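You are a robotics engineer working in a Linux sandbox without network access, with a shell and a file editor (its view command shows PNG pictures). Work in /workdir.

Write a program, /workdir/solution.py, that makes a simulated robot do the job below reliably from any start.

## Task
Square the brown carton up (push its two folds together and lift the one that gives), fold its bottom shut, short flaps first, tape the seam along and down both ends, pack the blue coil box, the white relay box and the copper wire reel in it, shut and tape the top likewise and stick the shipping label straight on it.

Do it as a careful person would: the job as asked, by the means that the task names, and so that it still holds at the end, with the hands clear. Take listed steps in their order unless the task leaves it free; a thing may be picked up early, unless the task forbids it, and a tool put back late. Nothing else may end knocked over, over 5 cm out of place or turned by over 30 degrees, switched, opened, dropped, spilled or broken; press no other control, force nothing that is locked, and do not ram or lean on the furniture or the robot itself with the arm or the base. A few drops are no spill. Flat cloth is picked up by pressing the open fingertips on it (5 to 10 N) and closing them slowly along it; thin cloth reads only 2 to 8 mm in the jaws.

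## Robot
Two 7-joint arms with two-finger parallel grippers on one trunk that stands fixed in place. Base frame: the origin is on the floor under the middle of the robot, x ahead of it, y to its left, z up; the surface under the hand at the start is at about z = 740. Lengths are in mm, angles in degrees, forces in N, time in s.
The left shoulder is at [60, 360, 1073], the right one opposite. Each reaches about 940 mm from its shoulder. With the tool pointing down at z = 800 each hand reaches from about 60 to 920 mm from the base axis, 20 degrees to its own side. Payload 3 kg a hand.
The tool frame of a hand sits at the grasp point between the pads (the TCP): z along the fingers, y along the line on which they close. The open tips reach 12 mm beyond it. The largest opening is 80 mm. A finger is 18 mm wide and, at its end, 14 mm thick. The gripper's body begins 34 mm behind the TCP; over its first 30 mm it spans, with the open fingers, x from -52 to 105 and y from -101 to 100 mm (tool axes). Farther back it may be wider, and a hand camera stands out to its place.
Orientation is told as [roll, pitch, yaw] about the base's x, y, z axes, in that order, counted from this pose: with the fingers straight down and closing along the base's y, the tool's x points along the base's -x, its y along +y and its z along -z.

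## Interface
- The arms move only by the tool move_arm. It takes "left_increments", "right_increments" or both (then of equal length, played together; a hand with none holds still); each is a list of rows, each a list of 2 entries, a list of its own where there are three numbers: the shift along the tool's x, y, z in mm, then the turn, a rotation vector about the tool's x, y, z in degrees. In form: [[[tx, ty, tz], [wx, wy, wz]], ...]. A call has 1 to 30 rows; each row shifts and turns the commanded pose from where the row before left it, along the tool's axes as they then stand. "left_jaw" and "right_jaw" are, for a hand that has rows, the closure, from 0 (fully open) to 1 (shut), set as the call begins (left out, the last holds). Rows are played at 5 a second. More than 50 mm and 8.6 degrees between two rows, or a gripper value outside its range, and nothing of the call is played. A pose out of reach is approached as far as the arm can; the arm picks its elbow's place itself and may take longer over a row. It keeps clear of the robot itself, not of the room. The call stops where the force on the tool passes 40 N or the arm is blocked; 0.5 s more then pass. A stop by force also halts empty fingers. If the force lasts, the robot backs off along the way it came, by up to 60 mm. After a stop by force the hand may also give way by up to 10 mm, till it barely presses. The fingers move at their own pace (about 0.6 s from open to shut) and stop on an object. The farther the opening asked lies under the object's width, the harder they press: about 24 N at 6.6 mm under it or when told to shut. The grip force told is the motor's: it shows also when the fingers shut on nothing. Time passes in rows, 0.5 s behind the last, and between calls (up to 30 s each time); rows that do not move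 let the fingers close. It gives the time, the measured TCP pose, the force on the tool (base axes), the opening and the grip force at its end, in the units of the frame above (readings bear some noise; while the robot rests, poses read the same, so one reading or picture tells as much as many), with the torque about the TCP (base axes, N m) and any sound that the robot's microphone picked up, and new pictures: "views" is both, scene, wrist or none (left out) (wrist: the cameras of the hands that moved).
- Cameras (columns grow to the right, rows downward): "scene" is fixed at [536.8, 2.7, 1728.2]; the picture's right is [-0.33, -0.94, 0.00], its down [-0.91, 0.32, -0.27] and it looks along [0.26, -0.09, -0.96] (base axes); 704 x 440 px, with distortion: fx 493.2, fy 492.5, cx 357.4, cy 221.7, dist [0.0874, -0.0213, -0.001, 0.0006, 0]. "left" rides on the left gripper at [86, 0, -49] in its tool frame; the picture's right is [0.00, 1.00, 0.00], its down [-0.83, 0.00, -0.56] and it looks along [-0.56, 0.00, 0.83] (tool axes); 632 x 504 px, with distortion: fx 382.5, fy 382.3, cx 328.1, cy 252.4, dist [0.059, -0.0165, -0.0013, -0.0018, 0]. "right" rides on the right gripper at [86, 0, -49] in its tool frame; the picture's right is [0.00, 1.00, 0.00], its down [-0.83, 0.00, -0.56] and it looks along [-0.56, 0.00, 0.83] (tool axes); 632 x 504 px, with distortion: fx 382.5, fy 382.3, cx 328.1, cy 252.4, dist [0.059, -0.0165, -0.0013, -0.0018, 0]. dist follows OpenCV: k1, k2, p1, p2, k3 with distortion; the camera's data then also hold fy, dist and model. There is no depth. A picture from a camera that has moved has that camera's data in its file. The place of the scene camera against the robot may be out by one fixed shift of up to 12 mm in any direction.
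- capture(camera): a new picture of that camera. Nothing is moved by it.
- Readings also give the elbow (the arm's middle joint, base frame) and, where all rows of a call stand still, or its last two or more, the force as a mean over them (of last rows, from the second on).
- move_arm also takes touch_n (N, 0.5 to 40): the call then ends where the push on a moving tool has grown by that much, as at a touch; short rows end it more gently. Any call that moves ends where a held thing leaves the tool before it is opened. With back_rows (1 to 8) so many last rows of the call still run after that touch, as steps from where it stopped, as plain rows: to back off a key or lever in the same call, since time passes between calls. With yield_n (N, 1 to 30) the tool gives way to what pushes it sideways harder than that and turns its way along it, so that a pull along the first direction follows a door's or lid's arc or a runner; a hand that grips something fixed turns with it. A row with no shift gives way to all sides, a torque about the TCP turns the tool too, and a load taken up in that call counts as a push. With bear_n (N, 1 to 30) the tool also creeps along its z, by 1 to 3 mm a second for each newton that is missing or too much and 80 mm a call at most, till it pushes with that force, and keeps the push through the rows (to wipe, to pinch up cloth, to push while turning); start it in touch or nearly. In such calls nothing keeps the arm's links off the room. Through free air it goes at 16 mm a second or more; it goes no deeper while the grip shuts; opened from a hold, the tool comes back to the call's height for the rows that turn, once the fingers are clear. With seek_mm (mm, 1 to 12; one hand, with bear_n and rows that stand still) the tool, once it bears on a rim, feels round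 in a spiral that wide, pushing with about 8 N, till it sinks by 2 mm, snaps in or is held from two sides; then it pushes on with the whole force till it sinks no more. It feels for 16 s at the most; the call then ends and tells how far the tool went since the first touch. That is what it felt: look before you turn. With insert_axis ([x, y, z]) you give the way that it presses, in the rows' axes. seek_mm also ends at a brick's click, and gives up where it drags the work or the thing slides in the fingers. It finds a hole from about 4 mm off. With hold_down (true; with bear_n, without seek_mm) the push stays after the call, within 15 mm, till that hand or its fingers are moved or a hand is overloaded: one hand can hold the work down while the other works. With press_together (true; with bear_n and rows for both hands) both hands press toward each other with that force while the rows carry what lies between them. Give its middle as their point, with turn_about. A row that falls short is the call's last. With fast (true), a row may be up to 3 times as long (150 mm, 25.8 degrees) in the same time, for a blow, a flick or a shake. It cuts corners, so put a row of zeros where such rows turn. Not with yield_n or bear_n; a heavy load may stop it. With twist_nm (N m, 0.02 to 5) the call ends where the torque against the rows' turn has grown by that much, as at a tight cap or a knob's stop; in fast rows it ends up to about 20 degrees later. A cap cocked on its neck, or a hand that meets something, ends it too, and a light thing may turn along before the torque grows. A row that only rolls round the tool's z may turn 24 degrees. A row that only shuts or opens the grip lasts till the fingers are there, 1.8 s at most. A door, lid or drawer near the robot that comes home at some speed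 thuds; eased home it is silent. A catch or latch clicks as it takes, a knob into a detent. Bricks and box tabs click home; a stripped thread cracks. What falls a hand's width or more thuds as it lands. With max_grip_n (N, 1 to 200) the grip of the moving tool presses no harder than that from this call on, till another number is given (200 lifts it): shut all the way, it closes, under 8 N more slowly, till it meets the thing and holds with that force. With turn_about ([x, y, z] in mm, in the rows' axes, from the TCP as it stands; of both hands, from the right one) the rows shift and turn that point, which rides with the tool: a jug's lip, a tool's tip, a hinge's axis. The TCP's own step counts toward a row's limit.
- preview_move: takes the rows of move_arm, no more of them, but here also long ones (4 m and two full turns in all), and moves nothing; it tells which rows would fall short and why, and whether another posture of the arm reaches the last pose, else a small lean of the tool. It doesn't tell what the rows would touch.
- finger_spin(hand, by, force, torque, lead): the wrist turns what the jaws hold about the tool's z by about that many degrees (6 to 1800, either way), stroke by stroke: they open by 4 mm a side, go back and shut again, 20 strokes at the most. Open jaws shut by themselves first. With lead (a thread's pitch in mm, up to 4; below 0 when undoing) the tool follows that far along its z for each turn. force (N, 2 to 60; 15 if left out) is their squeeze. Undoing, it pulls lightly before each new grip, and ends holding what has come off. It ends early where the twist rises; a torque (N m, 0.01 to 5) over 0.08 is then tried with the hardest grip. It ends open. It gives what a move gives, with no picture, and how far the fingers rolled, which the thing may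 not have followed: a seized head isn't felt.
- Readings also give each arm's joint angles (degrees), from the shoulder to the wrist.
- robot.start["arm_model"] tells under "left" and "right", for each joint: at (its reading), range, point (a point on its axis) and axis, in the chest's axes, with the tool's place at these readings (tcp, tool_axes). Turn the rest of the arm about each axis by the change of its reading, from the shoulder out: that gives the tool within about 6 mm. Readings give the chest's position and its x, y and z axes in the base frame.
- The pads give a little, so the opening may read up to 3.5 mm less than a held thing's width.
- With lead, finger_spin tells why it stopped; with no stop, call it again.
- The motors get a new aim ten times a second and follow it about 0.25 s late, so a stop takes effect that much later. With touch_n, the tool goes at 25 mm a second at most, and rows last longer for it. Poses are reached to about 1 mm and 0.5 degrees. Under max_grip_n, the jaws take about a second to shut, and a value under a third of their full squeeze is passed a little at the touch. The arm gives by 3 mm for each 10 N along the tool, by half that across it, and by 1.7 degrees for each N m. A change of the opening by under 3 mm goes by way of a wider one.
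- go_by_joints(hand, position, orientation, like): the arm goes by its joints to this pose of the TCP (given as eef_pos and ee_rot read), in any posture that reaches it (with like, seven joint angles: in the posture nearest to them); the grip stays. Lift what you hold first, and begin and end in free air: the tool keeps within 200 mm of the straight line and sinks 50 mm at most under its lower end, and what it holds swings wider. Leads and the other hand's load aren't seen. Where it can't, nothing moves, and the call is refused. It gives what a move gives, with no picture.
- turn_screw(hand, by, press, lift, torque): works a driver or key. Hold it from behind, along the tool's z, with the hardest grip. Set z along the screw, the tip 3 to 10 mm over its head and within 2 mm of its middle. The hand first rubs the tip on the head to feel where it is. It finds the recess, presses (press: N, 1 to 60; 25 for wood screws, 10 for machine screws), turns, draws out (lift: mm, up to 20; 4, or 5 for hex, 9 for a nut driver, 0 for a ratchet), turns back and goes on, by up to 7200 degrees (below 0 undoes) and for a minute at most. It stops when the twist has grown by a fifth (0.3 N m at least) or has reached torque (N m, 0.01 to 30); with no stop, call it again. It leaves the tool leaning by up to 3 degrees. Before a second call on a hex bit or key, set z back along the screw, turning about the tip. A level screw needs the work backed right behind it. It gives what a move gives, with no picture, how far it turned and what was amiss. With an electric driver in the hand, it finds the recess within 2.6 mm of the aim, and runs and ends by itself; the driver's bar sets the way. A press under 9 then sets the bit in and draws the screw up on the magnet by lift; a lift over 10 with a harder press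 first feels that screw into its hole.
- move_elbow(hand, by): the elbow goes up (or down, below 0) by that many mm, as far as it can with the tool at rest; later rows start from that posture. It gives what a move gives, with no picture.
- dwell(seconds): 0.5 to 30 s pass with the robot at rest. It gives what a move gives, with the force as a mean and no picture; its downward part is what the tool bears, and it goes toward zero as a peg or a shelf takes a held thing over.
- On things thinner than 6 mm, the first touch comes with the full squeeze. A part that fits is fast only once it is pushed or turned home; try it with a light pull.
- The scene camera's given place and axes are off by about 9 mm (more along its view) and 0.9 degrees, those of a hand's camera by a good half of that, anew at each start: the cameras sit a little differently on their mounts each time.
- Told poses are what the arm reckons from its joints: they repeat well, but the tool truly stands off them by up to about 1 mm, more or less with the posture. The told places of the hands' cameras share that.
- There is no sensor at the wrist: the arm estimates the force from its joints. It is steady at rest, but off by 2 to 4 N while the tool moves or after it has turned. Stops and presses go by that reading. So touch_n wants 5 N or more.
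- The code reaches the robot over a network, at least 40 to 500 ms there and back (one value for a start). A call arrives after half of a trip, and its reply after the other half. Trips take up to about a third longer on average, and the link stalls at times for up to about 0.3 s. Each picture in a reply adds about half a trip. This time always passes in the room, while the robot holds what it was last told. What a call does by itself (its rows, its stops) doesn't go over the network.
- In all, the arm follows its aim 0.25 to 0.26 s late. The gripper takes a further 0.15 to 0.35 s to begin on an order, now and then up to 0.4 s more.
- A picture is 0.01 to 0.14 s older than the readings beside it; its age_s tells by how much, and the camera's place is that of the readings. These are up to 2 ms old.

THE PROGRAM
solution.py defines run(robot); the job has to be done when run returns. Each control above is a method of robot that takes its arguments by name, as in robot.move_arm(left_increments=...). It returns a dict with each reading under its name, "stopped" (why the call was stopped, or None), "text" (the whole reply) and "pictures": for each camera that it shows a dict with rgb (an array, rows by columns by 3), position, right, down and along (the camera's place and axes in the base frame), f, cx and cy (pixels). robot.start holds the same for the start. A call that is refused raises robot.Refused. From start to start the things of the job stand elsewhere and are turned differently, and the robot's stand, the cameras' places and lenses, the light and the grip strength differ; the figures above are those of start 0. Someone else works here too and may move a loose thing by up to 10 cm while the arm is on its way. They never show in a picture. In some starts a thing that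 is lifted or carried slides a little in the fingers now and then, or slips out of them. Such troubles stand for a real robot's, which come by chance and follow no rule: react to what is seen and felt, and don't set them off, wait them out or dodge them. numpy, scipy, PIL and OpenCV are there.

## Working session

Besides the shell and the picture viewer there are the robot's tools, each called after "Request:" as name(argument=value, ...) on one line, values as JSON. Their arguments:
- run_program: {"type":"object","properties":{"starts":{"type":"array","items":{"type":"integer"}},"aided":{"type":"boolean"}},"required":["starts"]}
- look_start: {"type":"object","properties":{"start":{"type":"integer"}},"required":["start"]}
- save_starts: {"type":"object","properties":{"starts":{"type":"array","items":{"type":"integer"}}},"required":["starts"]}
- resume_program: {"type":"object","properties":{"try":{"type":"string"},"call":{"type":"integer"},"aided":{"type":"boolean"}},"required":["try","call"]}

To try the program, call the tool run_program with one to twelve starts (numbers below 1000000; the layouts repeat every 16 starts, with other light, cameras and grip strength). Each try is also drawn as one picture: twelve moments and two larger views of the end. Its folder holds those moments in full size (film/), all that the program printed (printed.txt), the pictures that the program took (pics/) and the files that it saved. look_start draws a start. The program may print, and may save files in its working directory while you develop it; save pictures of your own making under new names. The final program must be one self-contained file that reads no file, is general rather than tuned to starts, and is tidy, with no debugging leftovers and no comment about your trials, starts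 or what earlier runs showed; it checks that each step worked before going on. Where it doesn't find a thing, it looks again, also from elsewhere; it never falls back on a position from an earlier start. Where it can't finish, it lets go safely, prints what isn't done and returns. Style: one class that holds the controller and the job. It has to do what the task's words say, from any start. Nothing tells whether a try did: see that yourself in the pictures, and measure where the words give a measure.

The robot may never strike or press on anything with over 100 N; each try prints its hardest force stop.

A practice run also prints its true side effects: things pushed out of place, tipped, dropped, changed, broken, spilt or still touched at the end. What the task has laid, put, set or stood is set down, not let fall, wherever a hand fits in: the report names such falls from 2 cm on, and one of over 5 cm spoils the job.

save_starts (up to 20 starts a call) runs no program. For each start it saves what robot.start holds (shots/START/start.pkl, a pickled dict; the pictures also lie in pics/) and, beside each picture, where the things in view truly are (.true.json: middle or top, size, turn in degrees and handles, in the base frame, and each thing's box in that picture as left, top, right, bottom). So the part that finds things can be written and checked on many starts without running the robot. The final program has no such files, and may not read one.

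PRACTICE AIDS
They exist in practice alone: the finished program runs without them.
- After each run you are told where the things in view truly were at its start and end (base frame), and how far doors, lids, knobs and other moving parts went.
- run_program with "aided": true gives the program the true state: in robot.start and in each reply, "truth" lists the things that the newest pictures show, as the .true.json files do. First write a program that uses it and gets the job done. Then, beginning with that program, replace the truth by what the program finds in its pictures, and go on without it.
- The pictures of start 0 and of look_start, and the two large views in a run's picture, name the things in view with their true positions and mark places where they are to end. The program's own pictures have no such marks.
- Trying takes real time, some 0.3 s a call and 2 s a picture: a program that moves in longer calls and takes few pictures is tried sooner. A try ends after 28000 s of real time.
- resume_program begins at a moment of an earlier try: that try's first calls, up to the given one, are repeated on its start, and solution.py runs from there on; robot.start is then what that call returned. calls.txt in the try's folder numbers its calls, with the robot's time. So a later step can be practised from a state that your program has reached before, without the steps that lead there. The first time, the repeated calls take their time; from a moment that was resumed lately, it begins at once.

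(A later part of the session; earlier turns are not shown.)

View /workdir/pics/s0big.png

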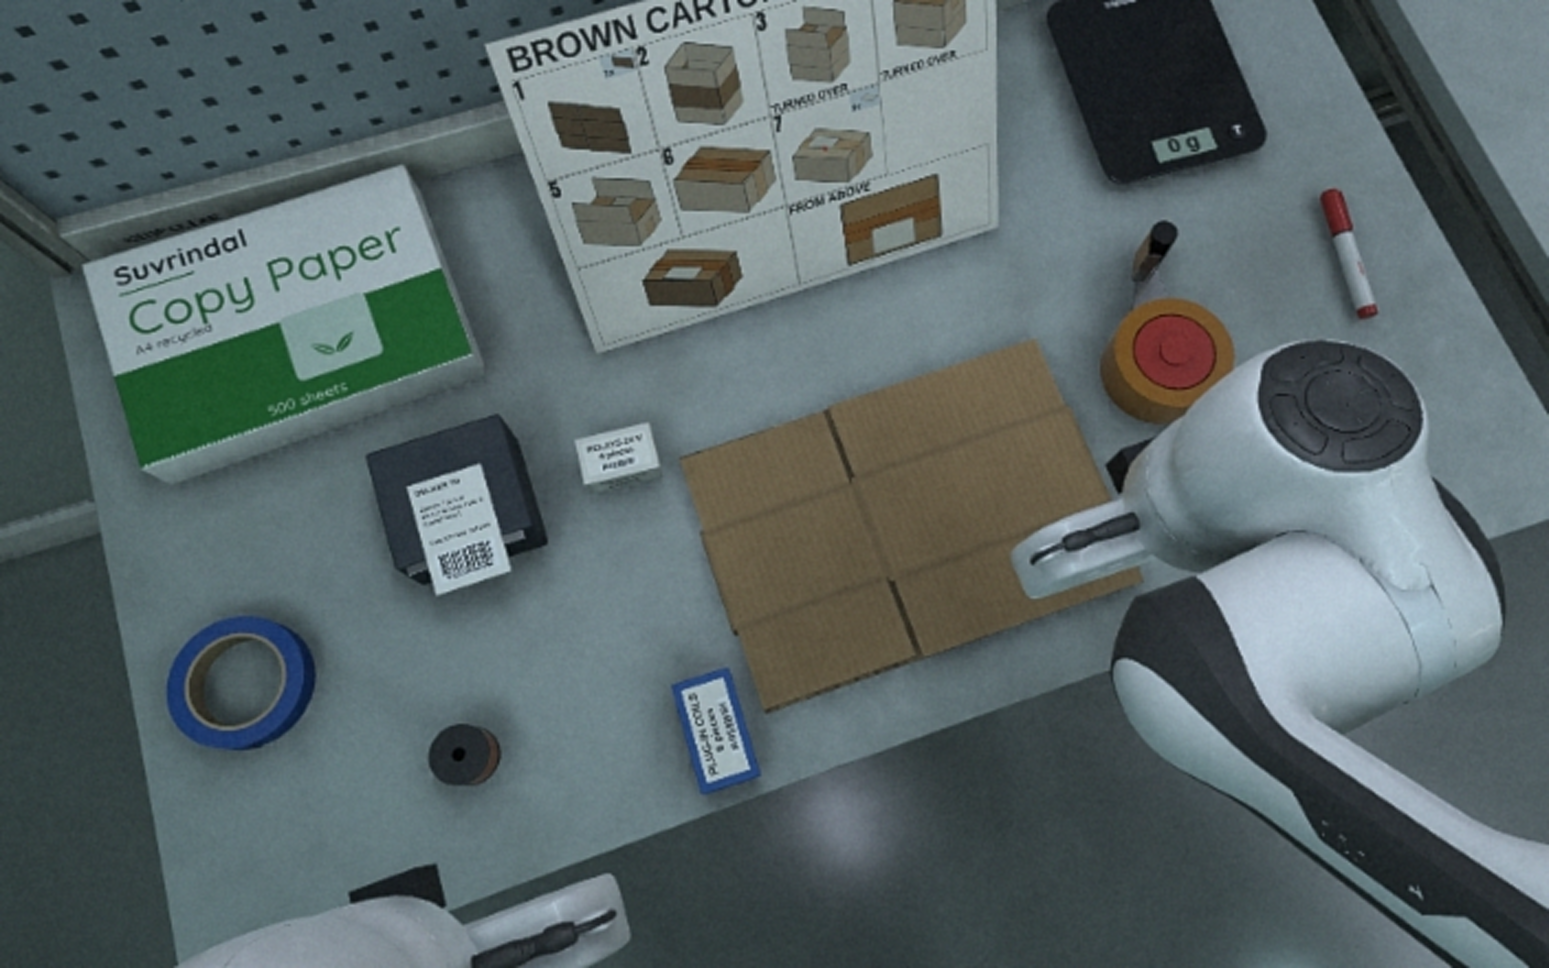

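View /workdir/pics/sheet0.png

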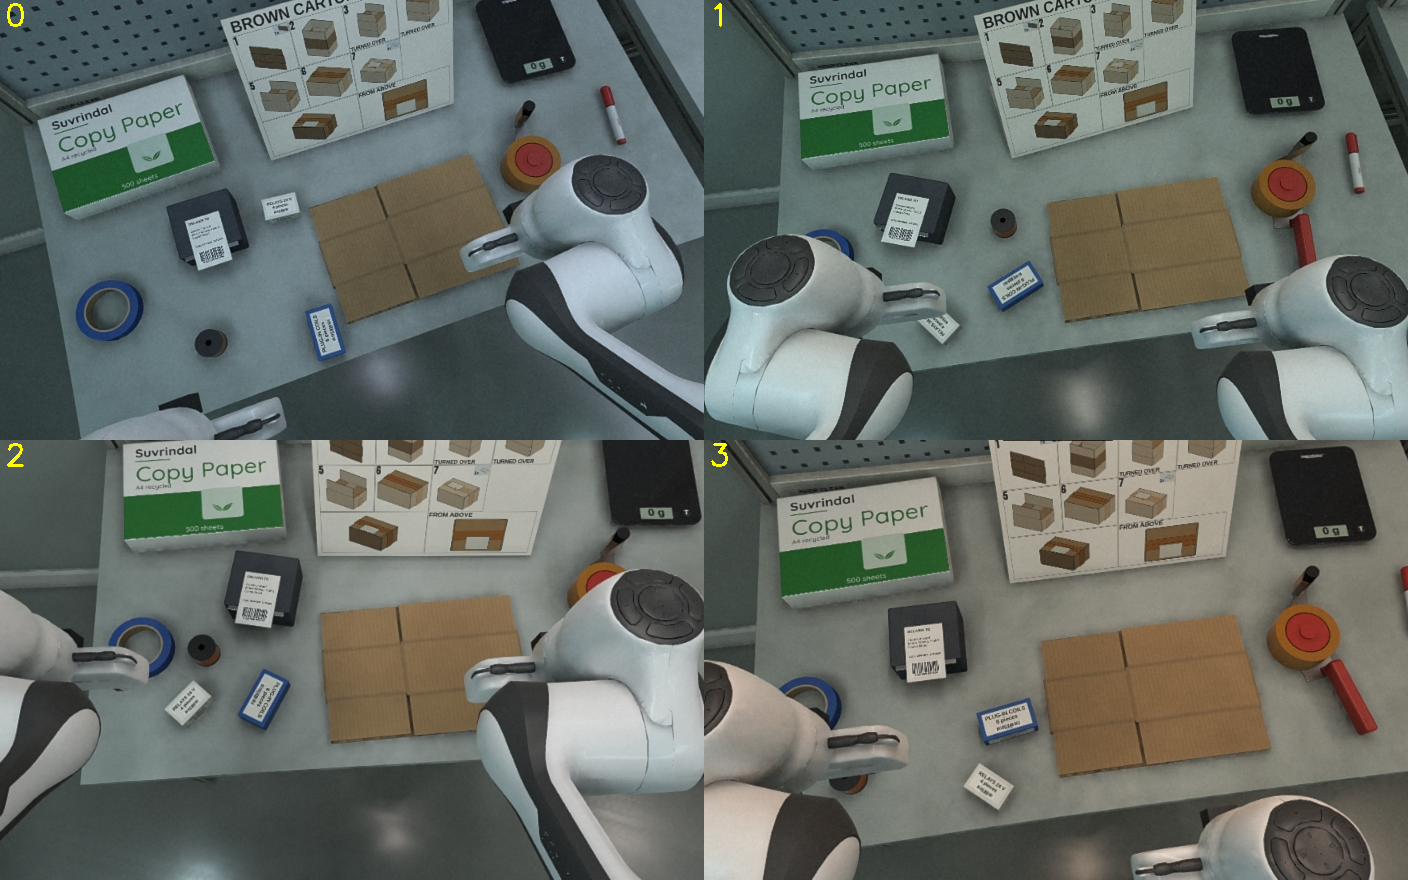

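View /workdir/pics/sheet1.png

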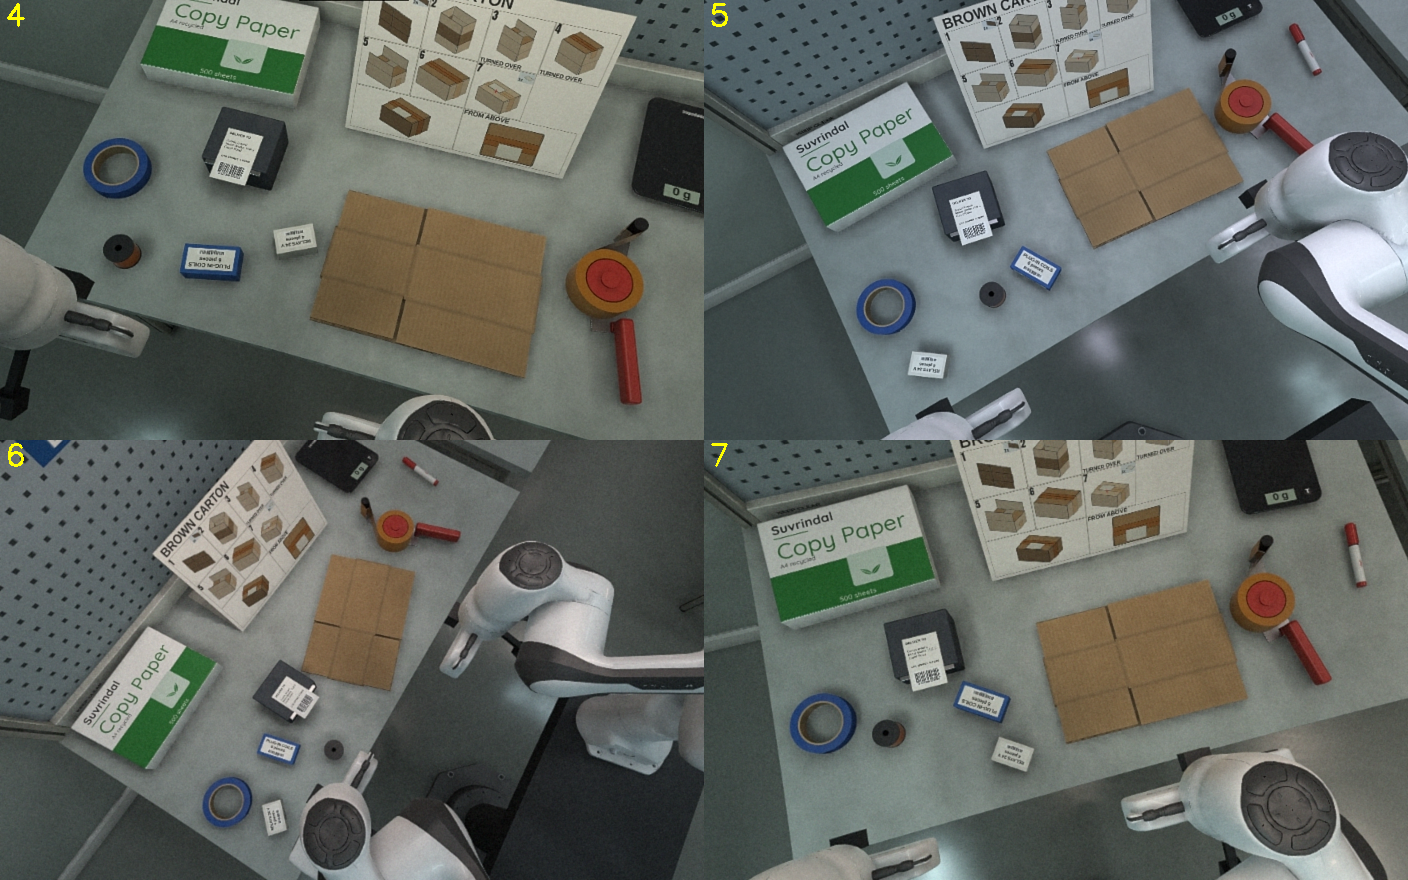

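View /workdir/pics/sheet2.png

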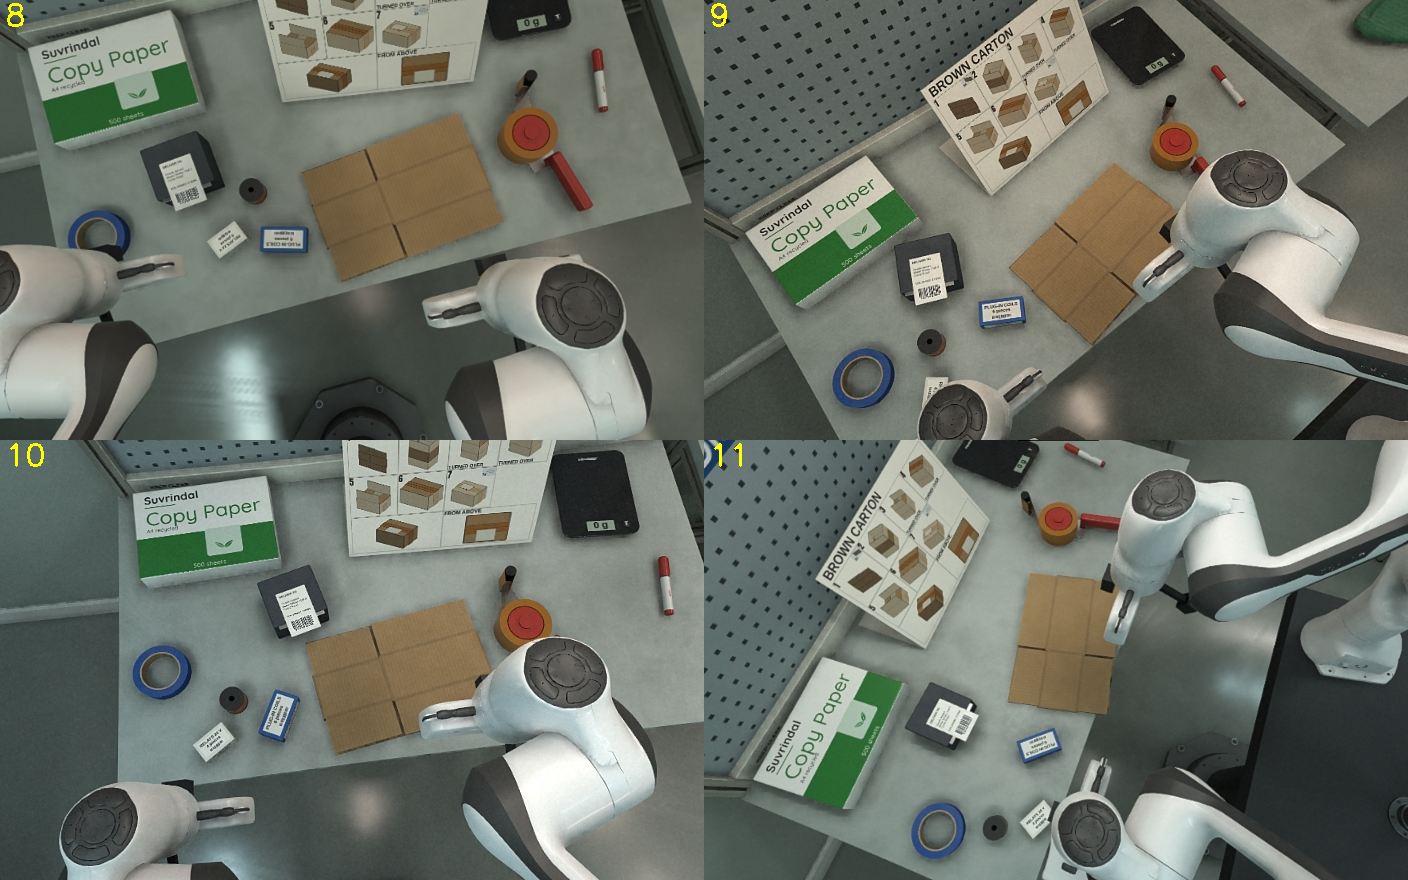

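View /workdir/pics/sheet3.png

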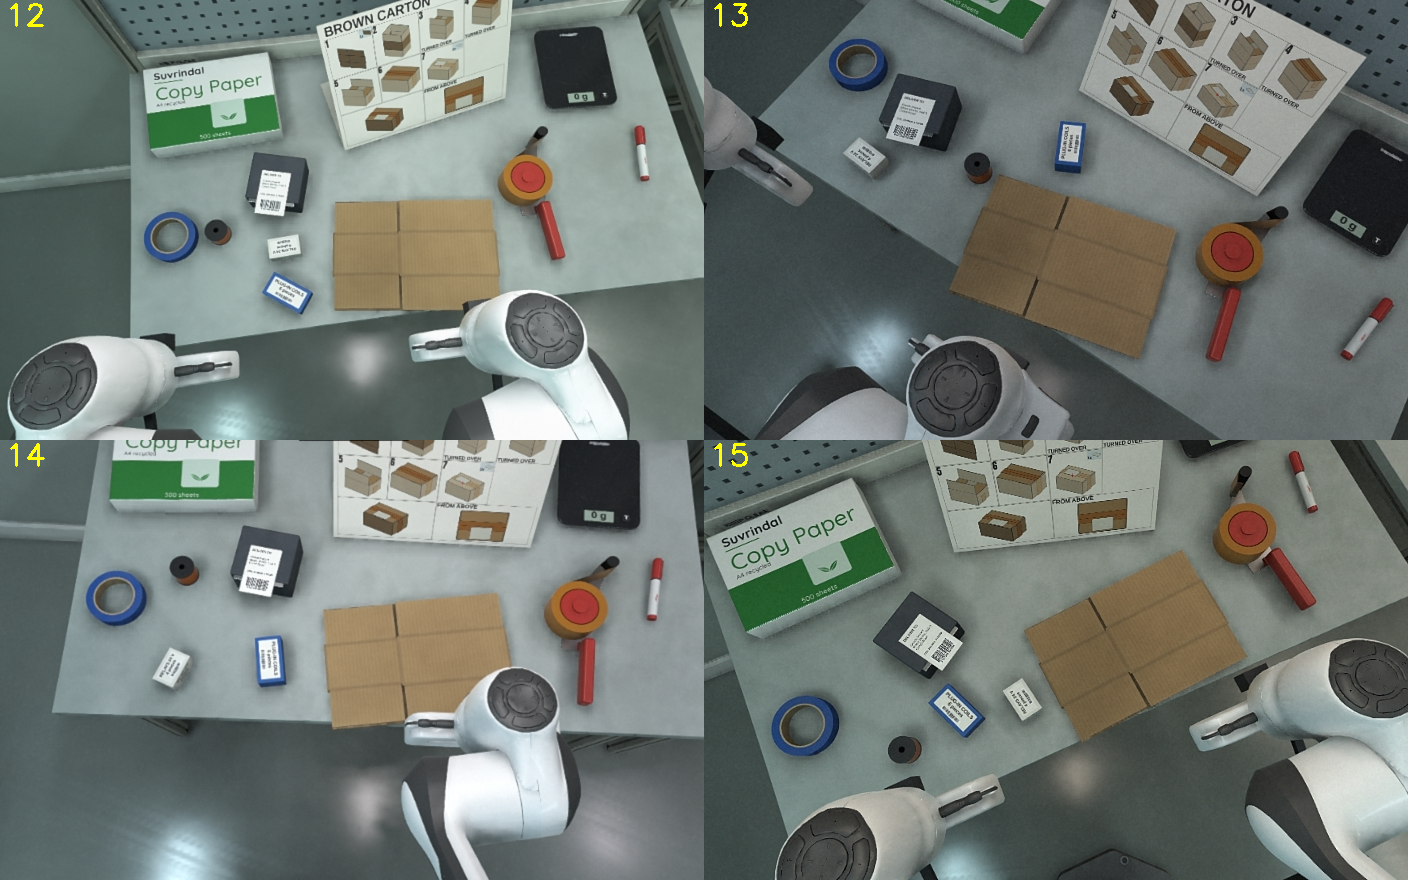

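```bash
cd /workdir; cat > solution.py <<'E'
import numpy as np, time, os, sys
from scipy.spatial.transform import Rotation as Rot
R0=np.diag([-1.,1.,-1.])
def rot(rpy): return Rot.from_euler('xyz',rpy,degrees=True).as_matrix()@R0
def look(cam, target, up=(0,0,1), roll=0):
    al=np.array(target,float)-cam; al/=np.linalg.norm(al)
    u=np.array(up,float); d=-(u-al*(u@al)); d/=np.linalg.norm(d)
    r=np.cross(d,al)
    C=np.array([[0,1,0],[-.8262,0,-.5633],[-.5633,0,.8262]]).T
    R=np.array([r,d,al]).T@np.linalg.inv(C)
    R=Rot.from_matrix(R).as_matrix()
    return np.array(cam)-R@np.array([86,0,-49.]),R
class J:
    def __init__(s,robot):
        s.r=robot; s.last=robot.start
    def pose(s,h): return np.array(s.last[h+'_eef_pos']),rot(s.last[h+'_ee_rot'])
    def go(s,h,p,R,views=None,**k):
        p0,Ra=s.pose(h); p=np.array(p,float)
        rv=Rot.from_matrix(Ra.T@R).as_rotvec()
        n=int(max(np.linalg.norm(p-p0)/40,np.degrees(np.linalg.norm(rv))/8)+1)
        rows=[];Rc=Ra
        for i in range(n):
            rows.append([list(Rc.T@(p-p0)/n),list(np.degrees(rv)/n)])
            Rc=Rc@Rot.from_rotvec(rv/n).as_matrix()
        while rows:
            t=time.time()
            kw=dict(k)
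            if views and len(rows)<=30: kw['views']=views
            s.last=s.r.move_arm(**{h+'_increments':rows[:30]},**kw); rows=rows[30:]
            print(h,'goal',p.round(1),'got',s.last[h+'_eef_pos'],s.last[h+'_ee_rot'],s.last['stopped'],'t',s.last['time_s'],'real %.1f'%(time.time()-t))
def run(robot):
    print(os.getcwd(),os.listdir('.'),sys.path,os.path.exists('/workdir/shots'))
    j=J(robot)
    print(robot.start.get('truth'))
    j.go('right',*look([700,-490,1050],[790,-490,769],up=(-1,0,0)),views='wrist')
    print(j.last['text'])
    j.go('right',*look([780,-480,930],[840,-480,769],up=(-1,0,0)),views='wrist')
    j.go('right',[700,-500,880],rot([0,0,0]),views='wrist')
    j.go('right',[720,-500,880],rot([0,0,60]),views='wrist')
    j.go('right',[800,-460,860],rot([0,0,-60]),views='wrist')
    j.go('right',[740,-300,1000],rot([0,-25,0]),views='wrist')
    j.go('right',[600,-600,1000],rot([0,0,0]),views='both')
    j.go('left',[780,185,900],rot([0,0,0]),views='wrist')
    j.go('left',[720,185,850],rot([0,-35,0]),views='wrist')
    j.go('left',[800,260,880],rot([0,0,-70]),views='wrist')
    print(j.r.preview_move(left_increments=[[[0,0,-600],[0,0,0]]]))
E
```

```text
(no output)
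```

Request:
run_program(starts=[0], aided=true)

```text
start 0: the program ran to its end; ended at 27 s after 11 calls; force stops 0; side effects: none; picture: runs/002_start0/film.png
truly, at the start (base frame, mm): brown carton middle [740.0, -120.0, 742.0], turned -90.0 degrees; blue coil box middle [613.0, 32.0, 758.0], turned -2.0 degrees; brown carton inside top [695.0, -120.0, 818.0], turned -90.0 degrees; white relay box middle [879.0, 40.0, 757.0], turned -95.0 degrees; copper wire reel middle [665.0, 240.0, 760.0], turned -168.0 degrees; shipping label middle [843.0, 185.0, 815.0], turned -90.0 degrees; brown carton back bottom flap middle [651.0, -270.0, 751.0], turned to 0.0 degrees (shut 90.0, open 0.0); brown carton back wall middle [740.0, -270.0, 751.0], turned to 178.0 degrees (shut 90.0, open 0.0); brown carton front bottom flap middle [651.0, -120.0, 742.0], turned to 0.0 degrees (shut 90.0, open 0.0); brown carton back top flap middle [829.0, -270.0, 751.0], turned to 0.0 degrees (shut 90.0, open 0.0); brown carton left bottom flap middle [655.0, -85.0, 748.0], turned to 0.0 degrees (shut 90.0, open 0.0); red tape gun middle [764.0, -491.0, 769.0], turned 10.0 degrees; brown carton left wall middle [740.0, -85.0, 748.0], turned to 2.0 degrees (shut 90.0, open 0.0); brown carton front top flap middle [829.0, -120.0, 742.0], turned to 0.0 degrees (shut 90.0, open 0.0); brown carton left top flap middle [825.0, -85.0, 748.0], turned to 0.0 degrees (shut 90.0, open 0.0)
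truly, at the end (base frame, mm): brown carton middle [740.0, -120.0, 742.0], turned -90.0 degrees; blue coil box middle [613.0, 32.0, 758.0], turned -2.0 degrees; brown carton inside top [695.0, -120.0, 818.0], turned -90.0 degrees; white relay box middle [879.0, 40.0, 757.0], turned -95.0 degrees; copper wire reel middle [665.0, 240.0, 760.0], turned -168.0 degrees; shipping label middle [843.0, 185.0, 815.0], turned -90.0 degrees; label feeder middle [876.0, 185.0, 777.0], turned -90.0 degrees; red tape gun middle [764.0, -491.0, 769.0], turned 10.0 degrees; ream of paper middle [1105.0, 290.0, 766.0], turned -87.0 degrees; marker pen middle [850.0, -700.0, 749.0], turned -10.0 degrees; brown carton left top flap middle [825.0, -85.0, 748.0], turned to 0.0 degrees (shut 90.0, open 0.0); brown carton left wall middle [740.0, -85.0, 748.0], turned to 2.0 degrees (shut 90.0, open 0.0); brown carton right bottom flap middle [655.0, -305.0, 744.0], turned to -0.0 degrees (shut 90.0, open 0.0); brown carton left bottom flap middle [655.0, -85.0, 748.0], turned to 0.0 degrees (shut 90.0, open 0.0); brown carton front top flap middle [829.0, -120.0, 742.0], turned to 0.0 degrees (shut 90.0, open 0.0); brown carton right wall middle [740.0, -305.0, 744.0], turned to 2.0 degrees (shut 90.0, open 0.0)
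truly, parts that move: brown carton back bottom flap turns from 90 (shut) to 0 (open) degrees: 0 at the start, 0 to 0 on the way, 0 at the end; brown carton back wall turns from 90 (shut) to 0 (open) degrees: 178 at the start, 178 to 178 on the way, 178 at the end; brown carton front bottom flap turns from 90 (shut) to 0 (open) degrees: 0 at the start, 0 to 0 on the way, 0 at the end; brown carton back top flap turns from 90 (shut) to 0 (open) degrees: 0 at the start, 0 to 0 on the way, 0 at the end; brown carton left bottom flap turns from 90 (shut) to 0 (open) degrees: 0 at the start, 0 to 0 on the way, 0 at the end; brown carton left wall turns from 90 (shut) to 0 (open) degrees: 2 at the start, 2 to 2 on the way, 2 at the end; brown carton front top flap turns from 90 (shut) to 0 (open) degrees: 0 at the start, 0 to 0 on the way, 0 at the end; brown carton left top flap turns from 90 (shut) to 0 (open) degrees: 0 at the start, 0 to 0 on the way, 0 at the end
0, 758.0], 'size': [95.0, 52.0, 36.0], 'yaw': -2.0, 'tilt': 0, 'foot_top_z': [740.0, 776.0]}, {'name': 'brown carton inside', 'top': [695.0, -120.0, 818.0], 'size': [208.0, 138.0], 'yaw': -90.0}, {'name': 'white relay box', 'centre': [879.0, 40.0, 757.0], 'size': [70.0, 45.0, 34.0], 'yaw': -95.0, 'tilt': 0, 'foot_top_z': [740.0, 774.0]}, {'name': 'copper wire reel', 'centre': [665.0, 240.0, 760.0], 'size': [50.0, 50.0, 40.0], 'yaw': -168.0, 'tilt': 0, 'foot_top_z': [740.0, 780.0]}, {'name': 'shipping label', 'centre': [843.0, 185.0, 815.0], 'size': [64.0, 100.0, 0.0], 'yaw': -90.0, 'tilt': 0, 'foot_top_z': [814.0, 816.0]}, {'name': 'label feeder', 'centre': [876.0, 185.0, 777.0], 'size': [120.0, 118.0, 75.0], 'yaw': -90.0, 'tilt': 0, 'foot_top_z': [740.0, 815.0]}, {'name': 'masking tape', 'centre': [790.0, 405.0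, 752.0], 'size': [112.0, 112.0, 25.0], 'yaw': -90.0, 'tilt': 0, 'foot_top_z': [740.0, 765.0]}, {'name': 'red tape gun', 'centre': [764.0, -491.0, 769.0], 'size': [307.0, 125.0, 58.0], 'yaw': 10.0, 'tilt': 0, 'foot_top_z': [740.0, 798.0], 'handles': [[675.0, -524.0, 769.0]]}, {'name': 'ream of paper', 'centre': [1105.0, 290.0, 766.0], 'size': [300.0, 212.0, 52.0], 'yaw': -87.0, 'tilt': 0, 'foot_top_z': [740.0, 792.0]}, {'name': 'marker pen', 'centre': [850.0, -700.0, 749.0], 'size': [135.0, 20.0, 18.0], 'yaw': -10.0, 'tilt': 0, 'foot_top_z': [740.0, 758.0]}, {'name': 'brown carton left top flap', 'centre': [825.0, -85.0, 748.0], 'handles': [[855.0, -85.0, 748.0]], 'moves': 'turns', 'axis': [0.0, 1.0, -0.03], 'pivot': [787.0, -85.0, 748.0], 'now': 0.0, 'shut_open': [90.0, 0.0]}, {'name': 'brown carton left wall', 'centre': [740.0, -85.0, 748.0], 'moves': 'turns', 'axis': [-1.0, 0.0, 0.0], 'pivot': [740.0, -160.0, 749.0], 'now': 2.0, 'shut_open': [90.0, 0.0]}, {'name': 'brown carton right bottom flap', 'centre': [655.0, -305.0, 744.0], 'handles': [[625.0, -281.0, 744.0]], 'moves': 'turns', 'axis': [0.0, 1.0, -0.03], 'pivot': [693.0, -305.0, 744.0], 'now': -0.0, 'shut_open': [90.0, 0.0]}, {'name': 'brown carton left bottom flap', 'centre': [655.0, -85.0, 748.0], 'handles': [[625.0, -109.0, 749.0]], 'moves': 'turns', 'axis': [0.0, -1.0, 0.03], 'pivot': [693.0, -85.0, 748.0], 'now': 0.0, 'shut_open': [90.0, 0.0]}, {'name': 'brown carton front top flap', 'centre': [829.0, -120.0, 742.0], 'handles': [[859.0, -120.0, 742.0]], 'moves': 'turns', 'axis': [0.0, -1.0, 0.0], 'pivot': [791.0, -120.0, 742.0], 'now': 0.0, 'shut_open': [90.0, 0.0]}], 'pictures': {}}
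```

```bash
cd /workdir; ls -R runs | head -80; cat runs/002_start0/calls.txt | cut -c1-300; cut -c1-1500 runs/002_start0/printed.txt | head -60
```

```text
runs:
002_start0

runs/002_start0:
calls.txt
film
film.png
pics
printed.txt
solution.py

runs/002_start0/film:
00_0s.png
01_0s.png
02_6s.png
03_6s.png
04_13s.png
05_13s.png
06_18s.png
07_18s.png
08_24s.png
09_24s.png
10_27s.png
11_27s.png

runs/002_start0/pics:
000_left.json
000_left.png
000_right.json
000_right.png
000_scene.json
000_scene.png
001_right.json
001_right.png
002_right.json
002_right.png
003_right.json
003_right.png
005_right.json
005_right.png
006_right.json
006_right.png
008_right.json
008_right.png
009_right.json
009_right.png
009_scene.json
009_scene.png
010_left.json
010_left.png
011_left.json
011_left.png
013_left.json
013_left.png
1 2.3 s move_arm
2 3.8 s move_arm
3 6.0 s move_arm
4 8.7 s move_arm
5 12.7 s move_arm
6 15.6 s move_arm
7 18.5 s move_arm
8 21.4 s move_arm
9 23.5 s move_arm
10 26.6 s move_arm
11 27.1 s preview_move
[{'name': 'brown carton', 'centre': [740.0, -120.0, 742.0], 'size': [220.0, 101.0, 4.0], 'yaw': -90.0, 'tilt': 0, 'foot_top_z': [740.0, 743.0]}, {'name': 'blue coil box', 'centre': [613.0, 32.0, 758.0], 'size': [95.0, 52.0, 36.0], 'yaw': -2.0, 'tilt': 0, 'foot_top_z': [740.0, 776.0]}, {'name': 'brown carton inside', 'top': [695.0, -120.0, 818.0], 'size': [208.0, 138.0], 'yaw': -90.0}, {'name': 'white relay box', 'centre': [879.0, 40.0, 757.0], 'size': [70.0, 45.0, 34.0], 'yaw': -95.0, 'tilt': 0, 'foot_top_z': [740.0, 774.0]}, {'name': 'copper wire reel', 'centre': [665.0, 240.0, 760.0], 'size': [50.0, 50.0, 40.0], 'yaw': -168.0, 'tilt': 0, 'foot_top_z': [740.0, 780.0]}, {'name': 'shipping label', 'centre': [843.0, 185.0, 815.0], 'size': [64.0, 100.0, 0.0], 'yaw': -90.0, 'tilt':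 0, 'foot_top_z': [814.0, 816.0]}, {'name': 'brown carton back bottom flap', 'centre': [651.0, -270.0, 751.0], 'handles': [[621.0, -306.0, 751.0]], 'moves': 'turns', 'axis': [0.0, -1.0, 0.0], 'pivot': [689.0, -270.0, 751.0], 'now': 0.0, 'shut_open': [90.0, 0.0]}, {'name': 'brown carton back wall', 'centre': [740.0, -270.0, 751.0], 'moves': 'turns', 'axis': [-1.0, 0.0, 0.0], 'pivot': [740.0, -380.0, 749.0], 'now': 178.0, 'shut_open': [90.0, 0.0]}, {'name': 'brown carton front bottom flap', 'centre': [651.0, -120.0, 742.0], 'handles': [[621.0, -84.0, 742.0]], 'moves': 'turns', 'axis': [0.0, 1.0, 0.0], 'pivot': [689.0, -120.0, 742.0], 'now': 0.0, 'shut_open': [90.0, 0.0]}, {'name': 'brown carton back top f
right goal [ 768.5 -490.   978.6] got [768.1, -489.6, 978.6] [0.0, 16.3, 0.1] None t 2.3 real 3.6
time_s: 2.3
left_eef_pos: [520.0, 194.0, 1078.5]
left_ee_rot: [0.0, 0.0, -0.1]
left_wrist_force: [-0.2, 1.7, 0.9]
left_wrist_torque: [-0.09, -0.26, -0.08]
left_gripper_width: 80.1
left_gripper_force: 0.0
left_joint angles: [14.7, -10.4, 4.9, 129.2, 1.0, 61.2, 19.0]
left_elbow: [80.9, 347.1, 1399.1]
right_eef_pos: [768.1, -489.6, 978.6]
right_ee_rot: [0.0, 16.3, 0.1]
right_wrist_force: [2.2, -1.5, 1.3]
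right_wrist_torque: [-0.06, 0.16, -0.16]
right_gripper_width: 80.1
right_gripper_force: 0.0
right_joint angles: [-7.5, 52.0, -4.1, 50.3, 0.3, 93.8, -10.6]
right_elbow: [355.9, -405.0, 1203.1]
right joints allow a turn about the tool's z of: [140.0, -210.0]
chest position: [0.1, -0.2, 1073.0]
chest axes: [[1.0, 0.0, -0.0001], [0.0, 1.0, 0.0], [0.0001, 0.0, 1.0]]
right goal [ 851.8 -480.   861.8] got [790.8, -487.0, 944.0] [-0.1, 16.0, 0.1] None t 3.8 real 2.8
right goal [ 700. -500.  880.] got [701.0, -499.3, 880.7] [0.1, -0.5, -0.2] None t 6.0 real 4.0
right goal [ 720. -500.  880.] got [719.3, -500.3, 878.6] [0.1, 0.3, 60.0] None t 8.7 real 5.2
right goal [ 800. -460.  860.] got [800.5, -460.3, 861.3] [-0.1, 0.1, -60.2] None t 12.7 real 5.4
right goal [ 740. -300. 1000.] got [739.3, -300.1, 999.6] [-0.2, -25.1, 0.1] None t 15.6 real 5.7
right goal [ 600. -600. 1000.] got [600.7, -600.5, 999.2] [0.5, -0.1, 0.0] None t 18.5 real 5.8
left goal [780. 185. 900.] got [779.3, 185.2, 899.4] [0.1, 0.2, -0.1] None t 21.4 real 3.9
left goal [720. 185. 850.] got [720.2, 184.6, 850.9] [-0.4, -35.3, 0.3] None t 23.5 real 3.2
left goal [800. 260. 880.] got [799.9, 260.3, 879.7] [-0.3, 0.1, -70.1] None t 26.6 real 5.1
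{'stopped': None, 'text': 'left hand would fall short: row 1 (row 1: the arm is stretched; short by 327.0 mm and 0.0 degrees; no clear posture reaches the last pose from here)', 'left hand would fall short': 'row 1 (row 1: the arm is stretched; short by 327.0 mm and 0.0 degrees; no clear posture reaches the last pose from here)', 'truth': [{'name': 'brown carton', 'centre': [740.0, -120.0, 742.0], 'size': [220.0, 101.0, 4.0], 'yaw': -90.0, 'tilt': 0, 'foot_top_z': [740.0, 743.0]}, {'name': 'blue coil box', 'centre': [613.0, 32.0, 758.0], 'size': [95.0, 52.0, 36.0], 'yaw': -2.0, 'tilt': 0, 'foot_top_z': [740.0, 776.0]}, {'name': 'brown carton inside', 'top': [695.0, -120.0, 818.0], 'size': [208.0, 138.0], 'yaw': -90.0}, {'name': 'white relay box', 'centre': [879.0, 40.0, 757.0], 'size': [70.0, 45.0, 34.0], 'yaw': -95.0, 'tilt': 0, 'foot_top_z': [740.0, 774.0]}, {'name': 'copper wire reel', 'centre': [665.0, 240.0, 760.0], 'size': [50.0, 50.0, 40.0], 'yaw': -168.0, 'tilt': 0, 'foot_top_z': [740.0, 780.0]}, {'name': 'shipping label', 'centre': [843.0, 185.0, 815.0], 'size': [64.0, 100.0, 0.0], 'yaw': -90.0, 'tilt': 0, 'foot_top_z': [814.0, 816.0]}, {'name': 'label feeder', 'centre': [876.0, 185.0, 777.0], 'size': [120.0, 118.0, 75.0], 'yaw': -90.0, 'tilt': 0, 'foot_top_z': [740.0, 815.0]}, {'name': 'masking tape', 'centre': [790.0, 405.0, 752.0], 'size': [112.0, 112.0, 25.0], 'yaw': -90.0, 'tilt': 0, 'foot_top_z': [740.0, 765.0]}, {'name': 'red tape gun', 'centre': [764.0, -491.
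```

View /workdir/runs/002_start0/film.png

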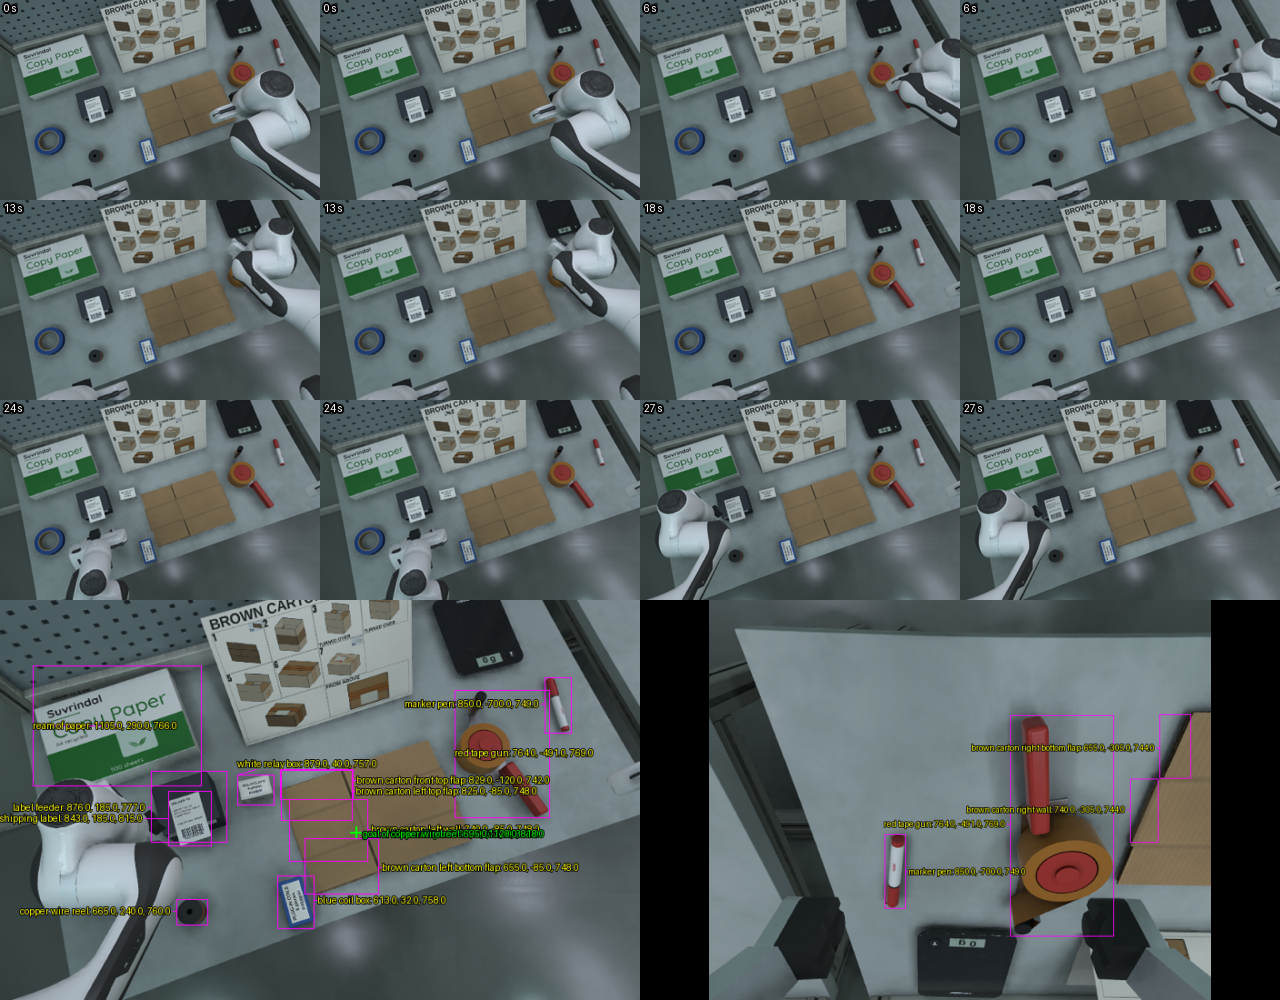

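```bash
cd /workdir; cat > mont.py <<'E'
import sys, cv2, numpy as np
def mont(files,out,cols=2,scale=1.0,flip=True):
    ims=[]
    for f in files:
        im=cv2.imread(f)
        if flip and ('left' in f or 'right' in f): im=im[::-1,::-1].copy()
        im=cv2.resize(im,None,fx=scale,fy=scale,interpolation=cv2.INTER_AREA if scale<1 else cv2.INTER_CUBIC)
        cv2.putText(im,f.split('/')[-1][:-4],(5,18),0,0.55,(0,255,255),2)
        ims.append(im)
    H=max(i.shape[0] for i in ims);W=max(i.shape[1] for i in ims)
    rows=(len(ims)+cols-1)//cols
    M=np.zeros((rows*H,cols*W,3),np.uint8)
    for k,i in enumerate(ims): M[k//cols*H:k//cols*H+i.shape[0],k%cols*W:k%cols*W+i.shape[1]]=i
    cv2.imwrite(out,M)
if __name__=='__main__':
    mont(sys.argv[4:],sys.argv[1],int(sys.argv[2]),float(sys.argv[3]))
E
P=runs/002_start0/pics; python3 mont.py pics/a.png 2 1.2 $P/001_right.png $P/002_right.png $P/003_right.png $P/005_right.png;  python3 mont.py pics/b.png 2 1.2 $P/006_right.png $P/008_right.png $P/011_left.png $P/013_left.png
```

```text
(no output)
```

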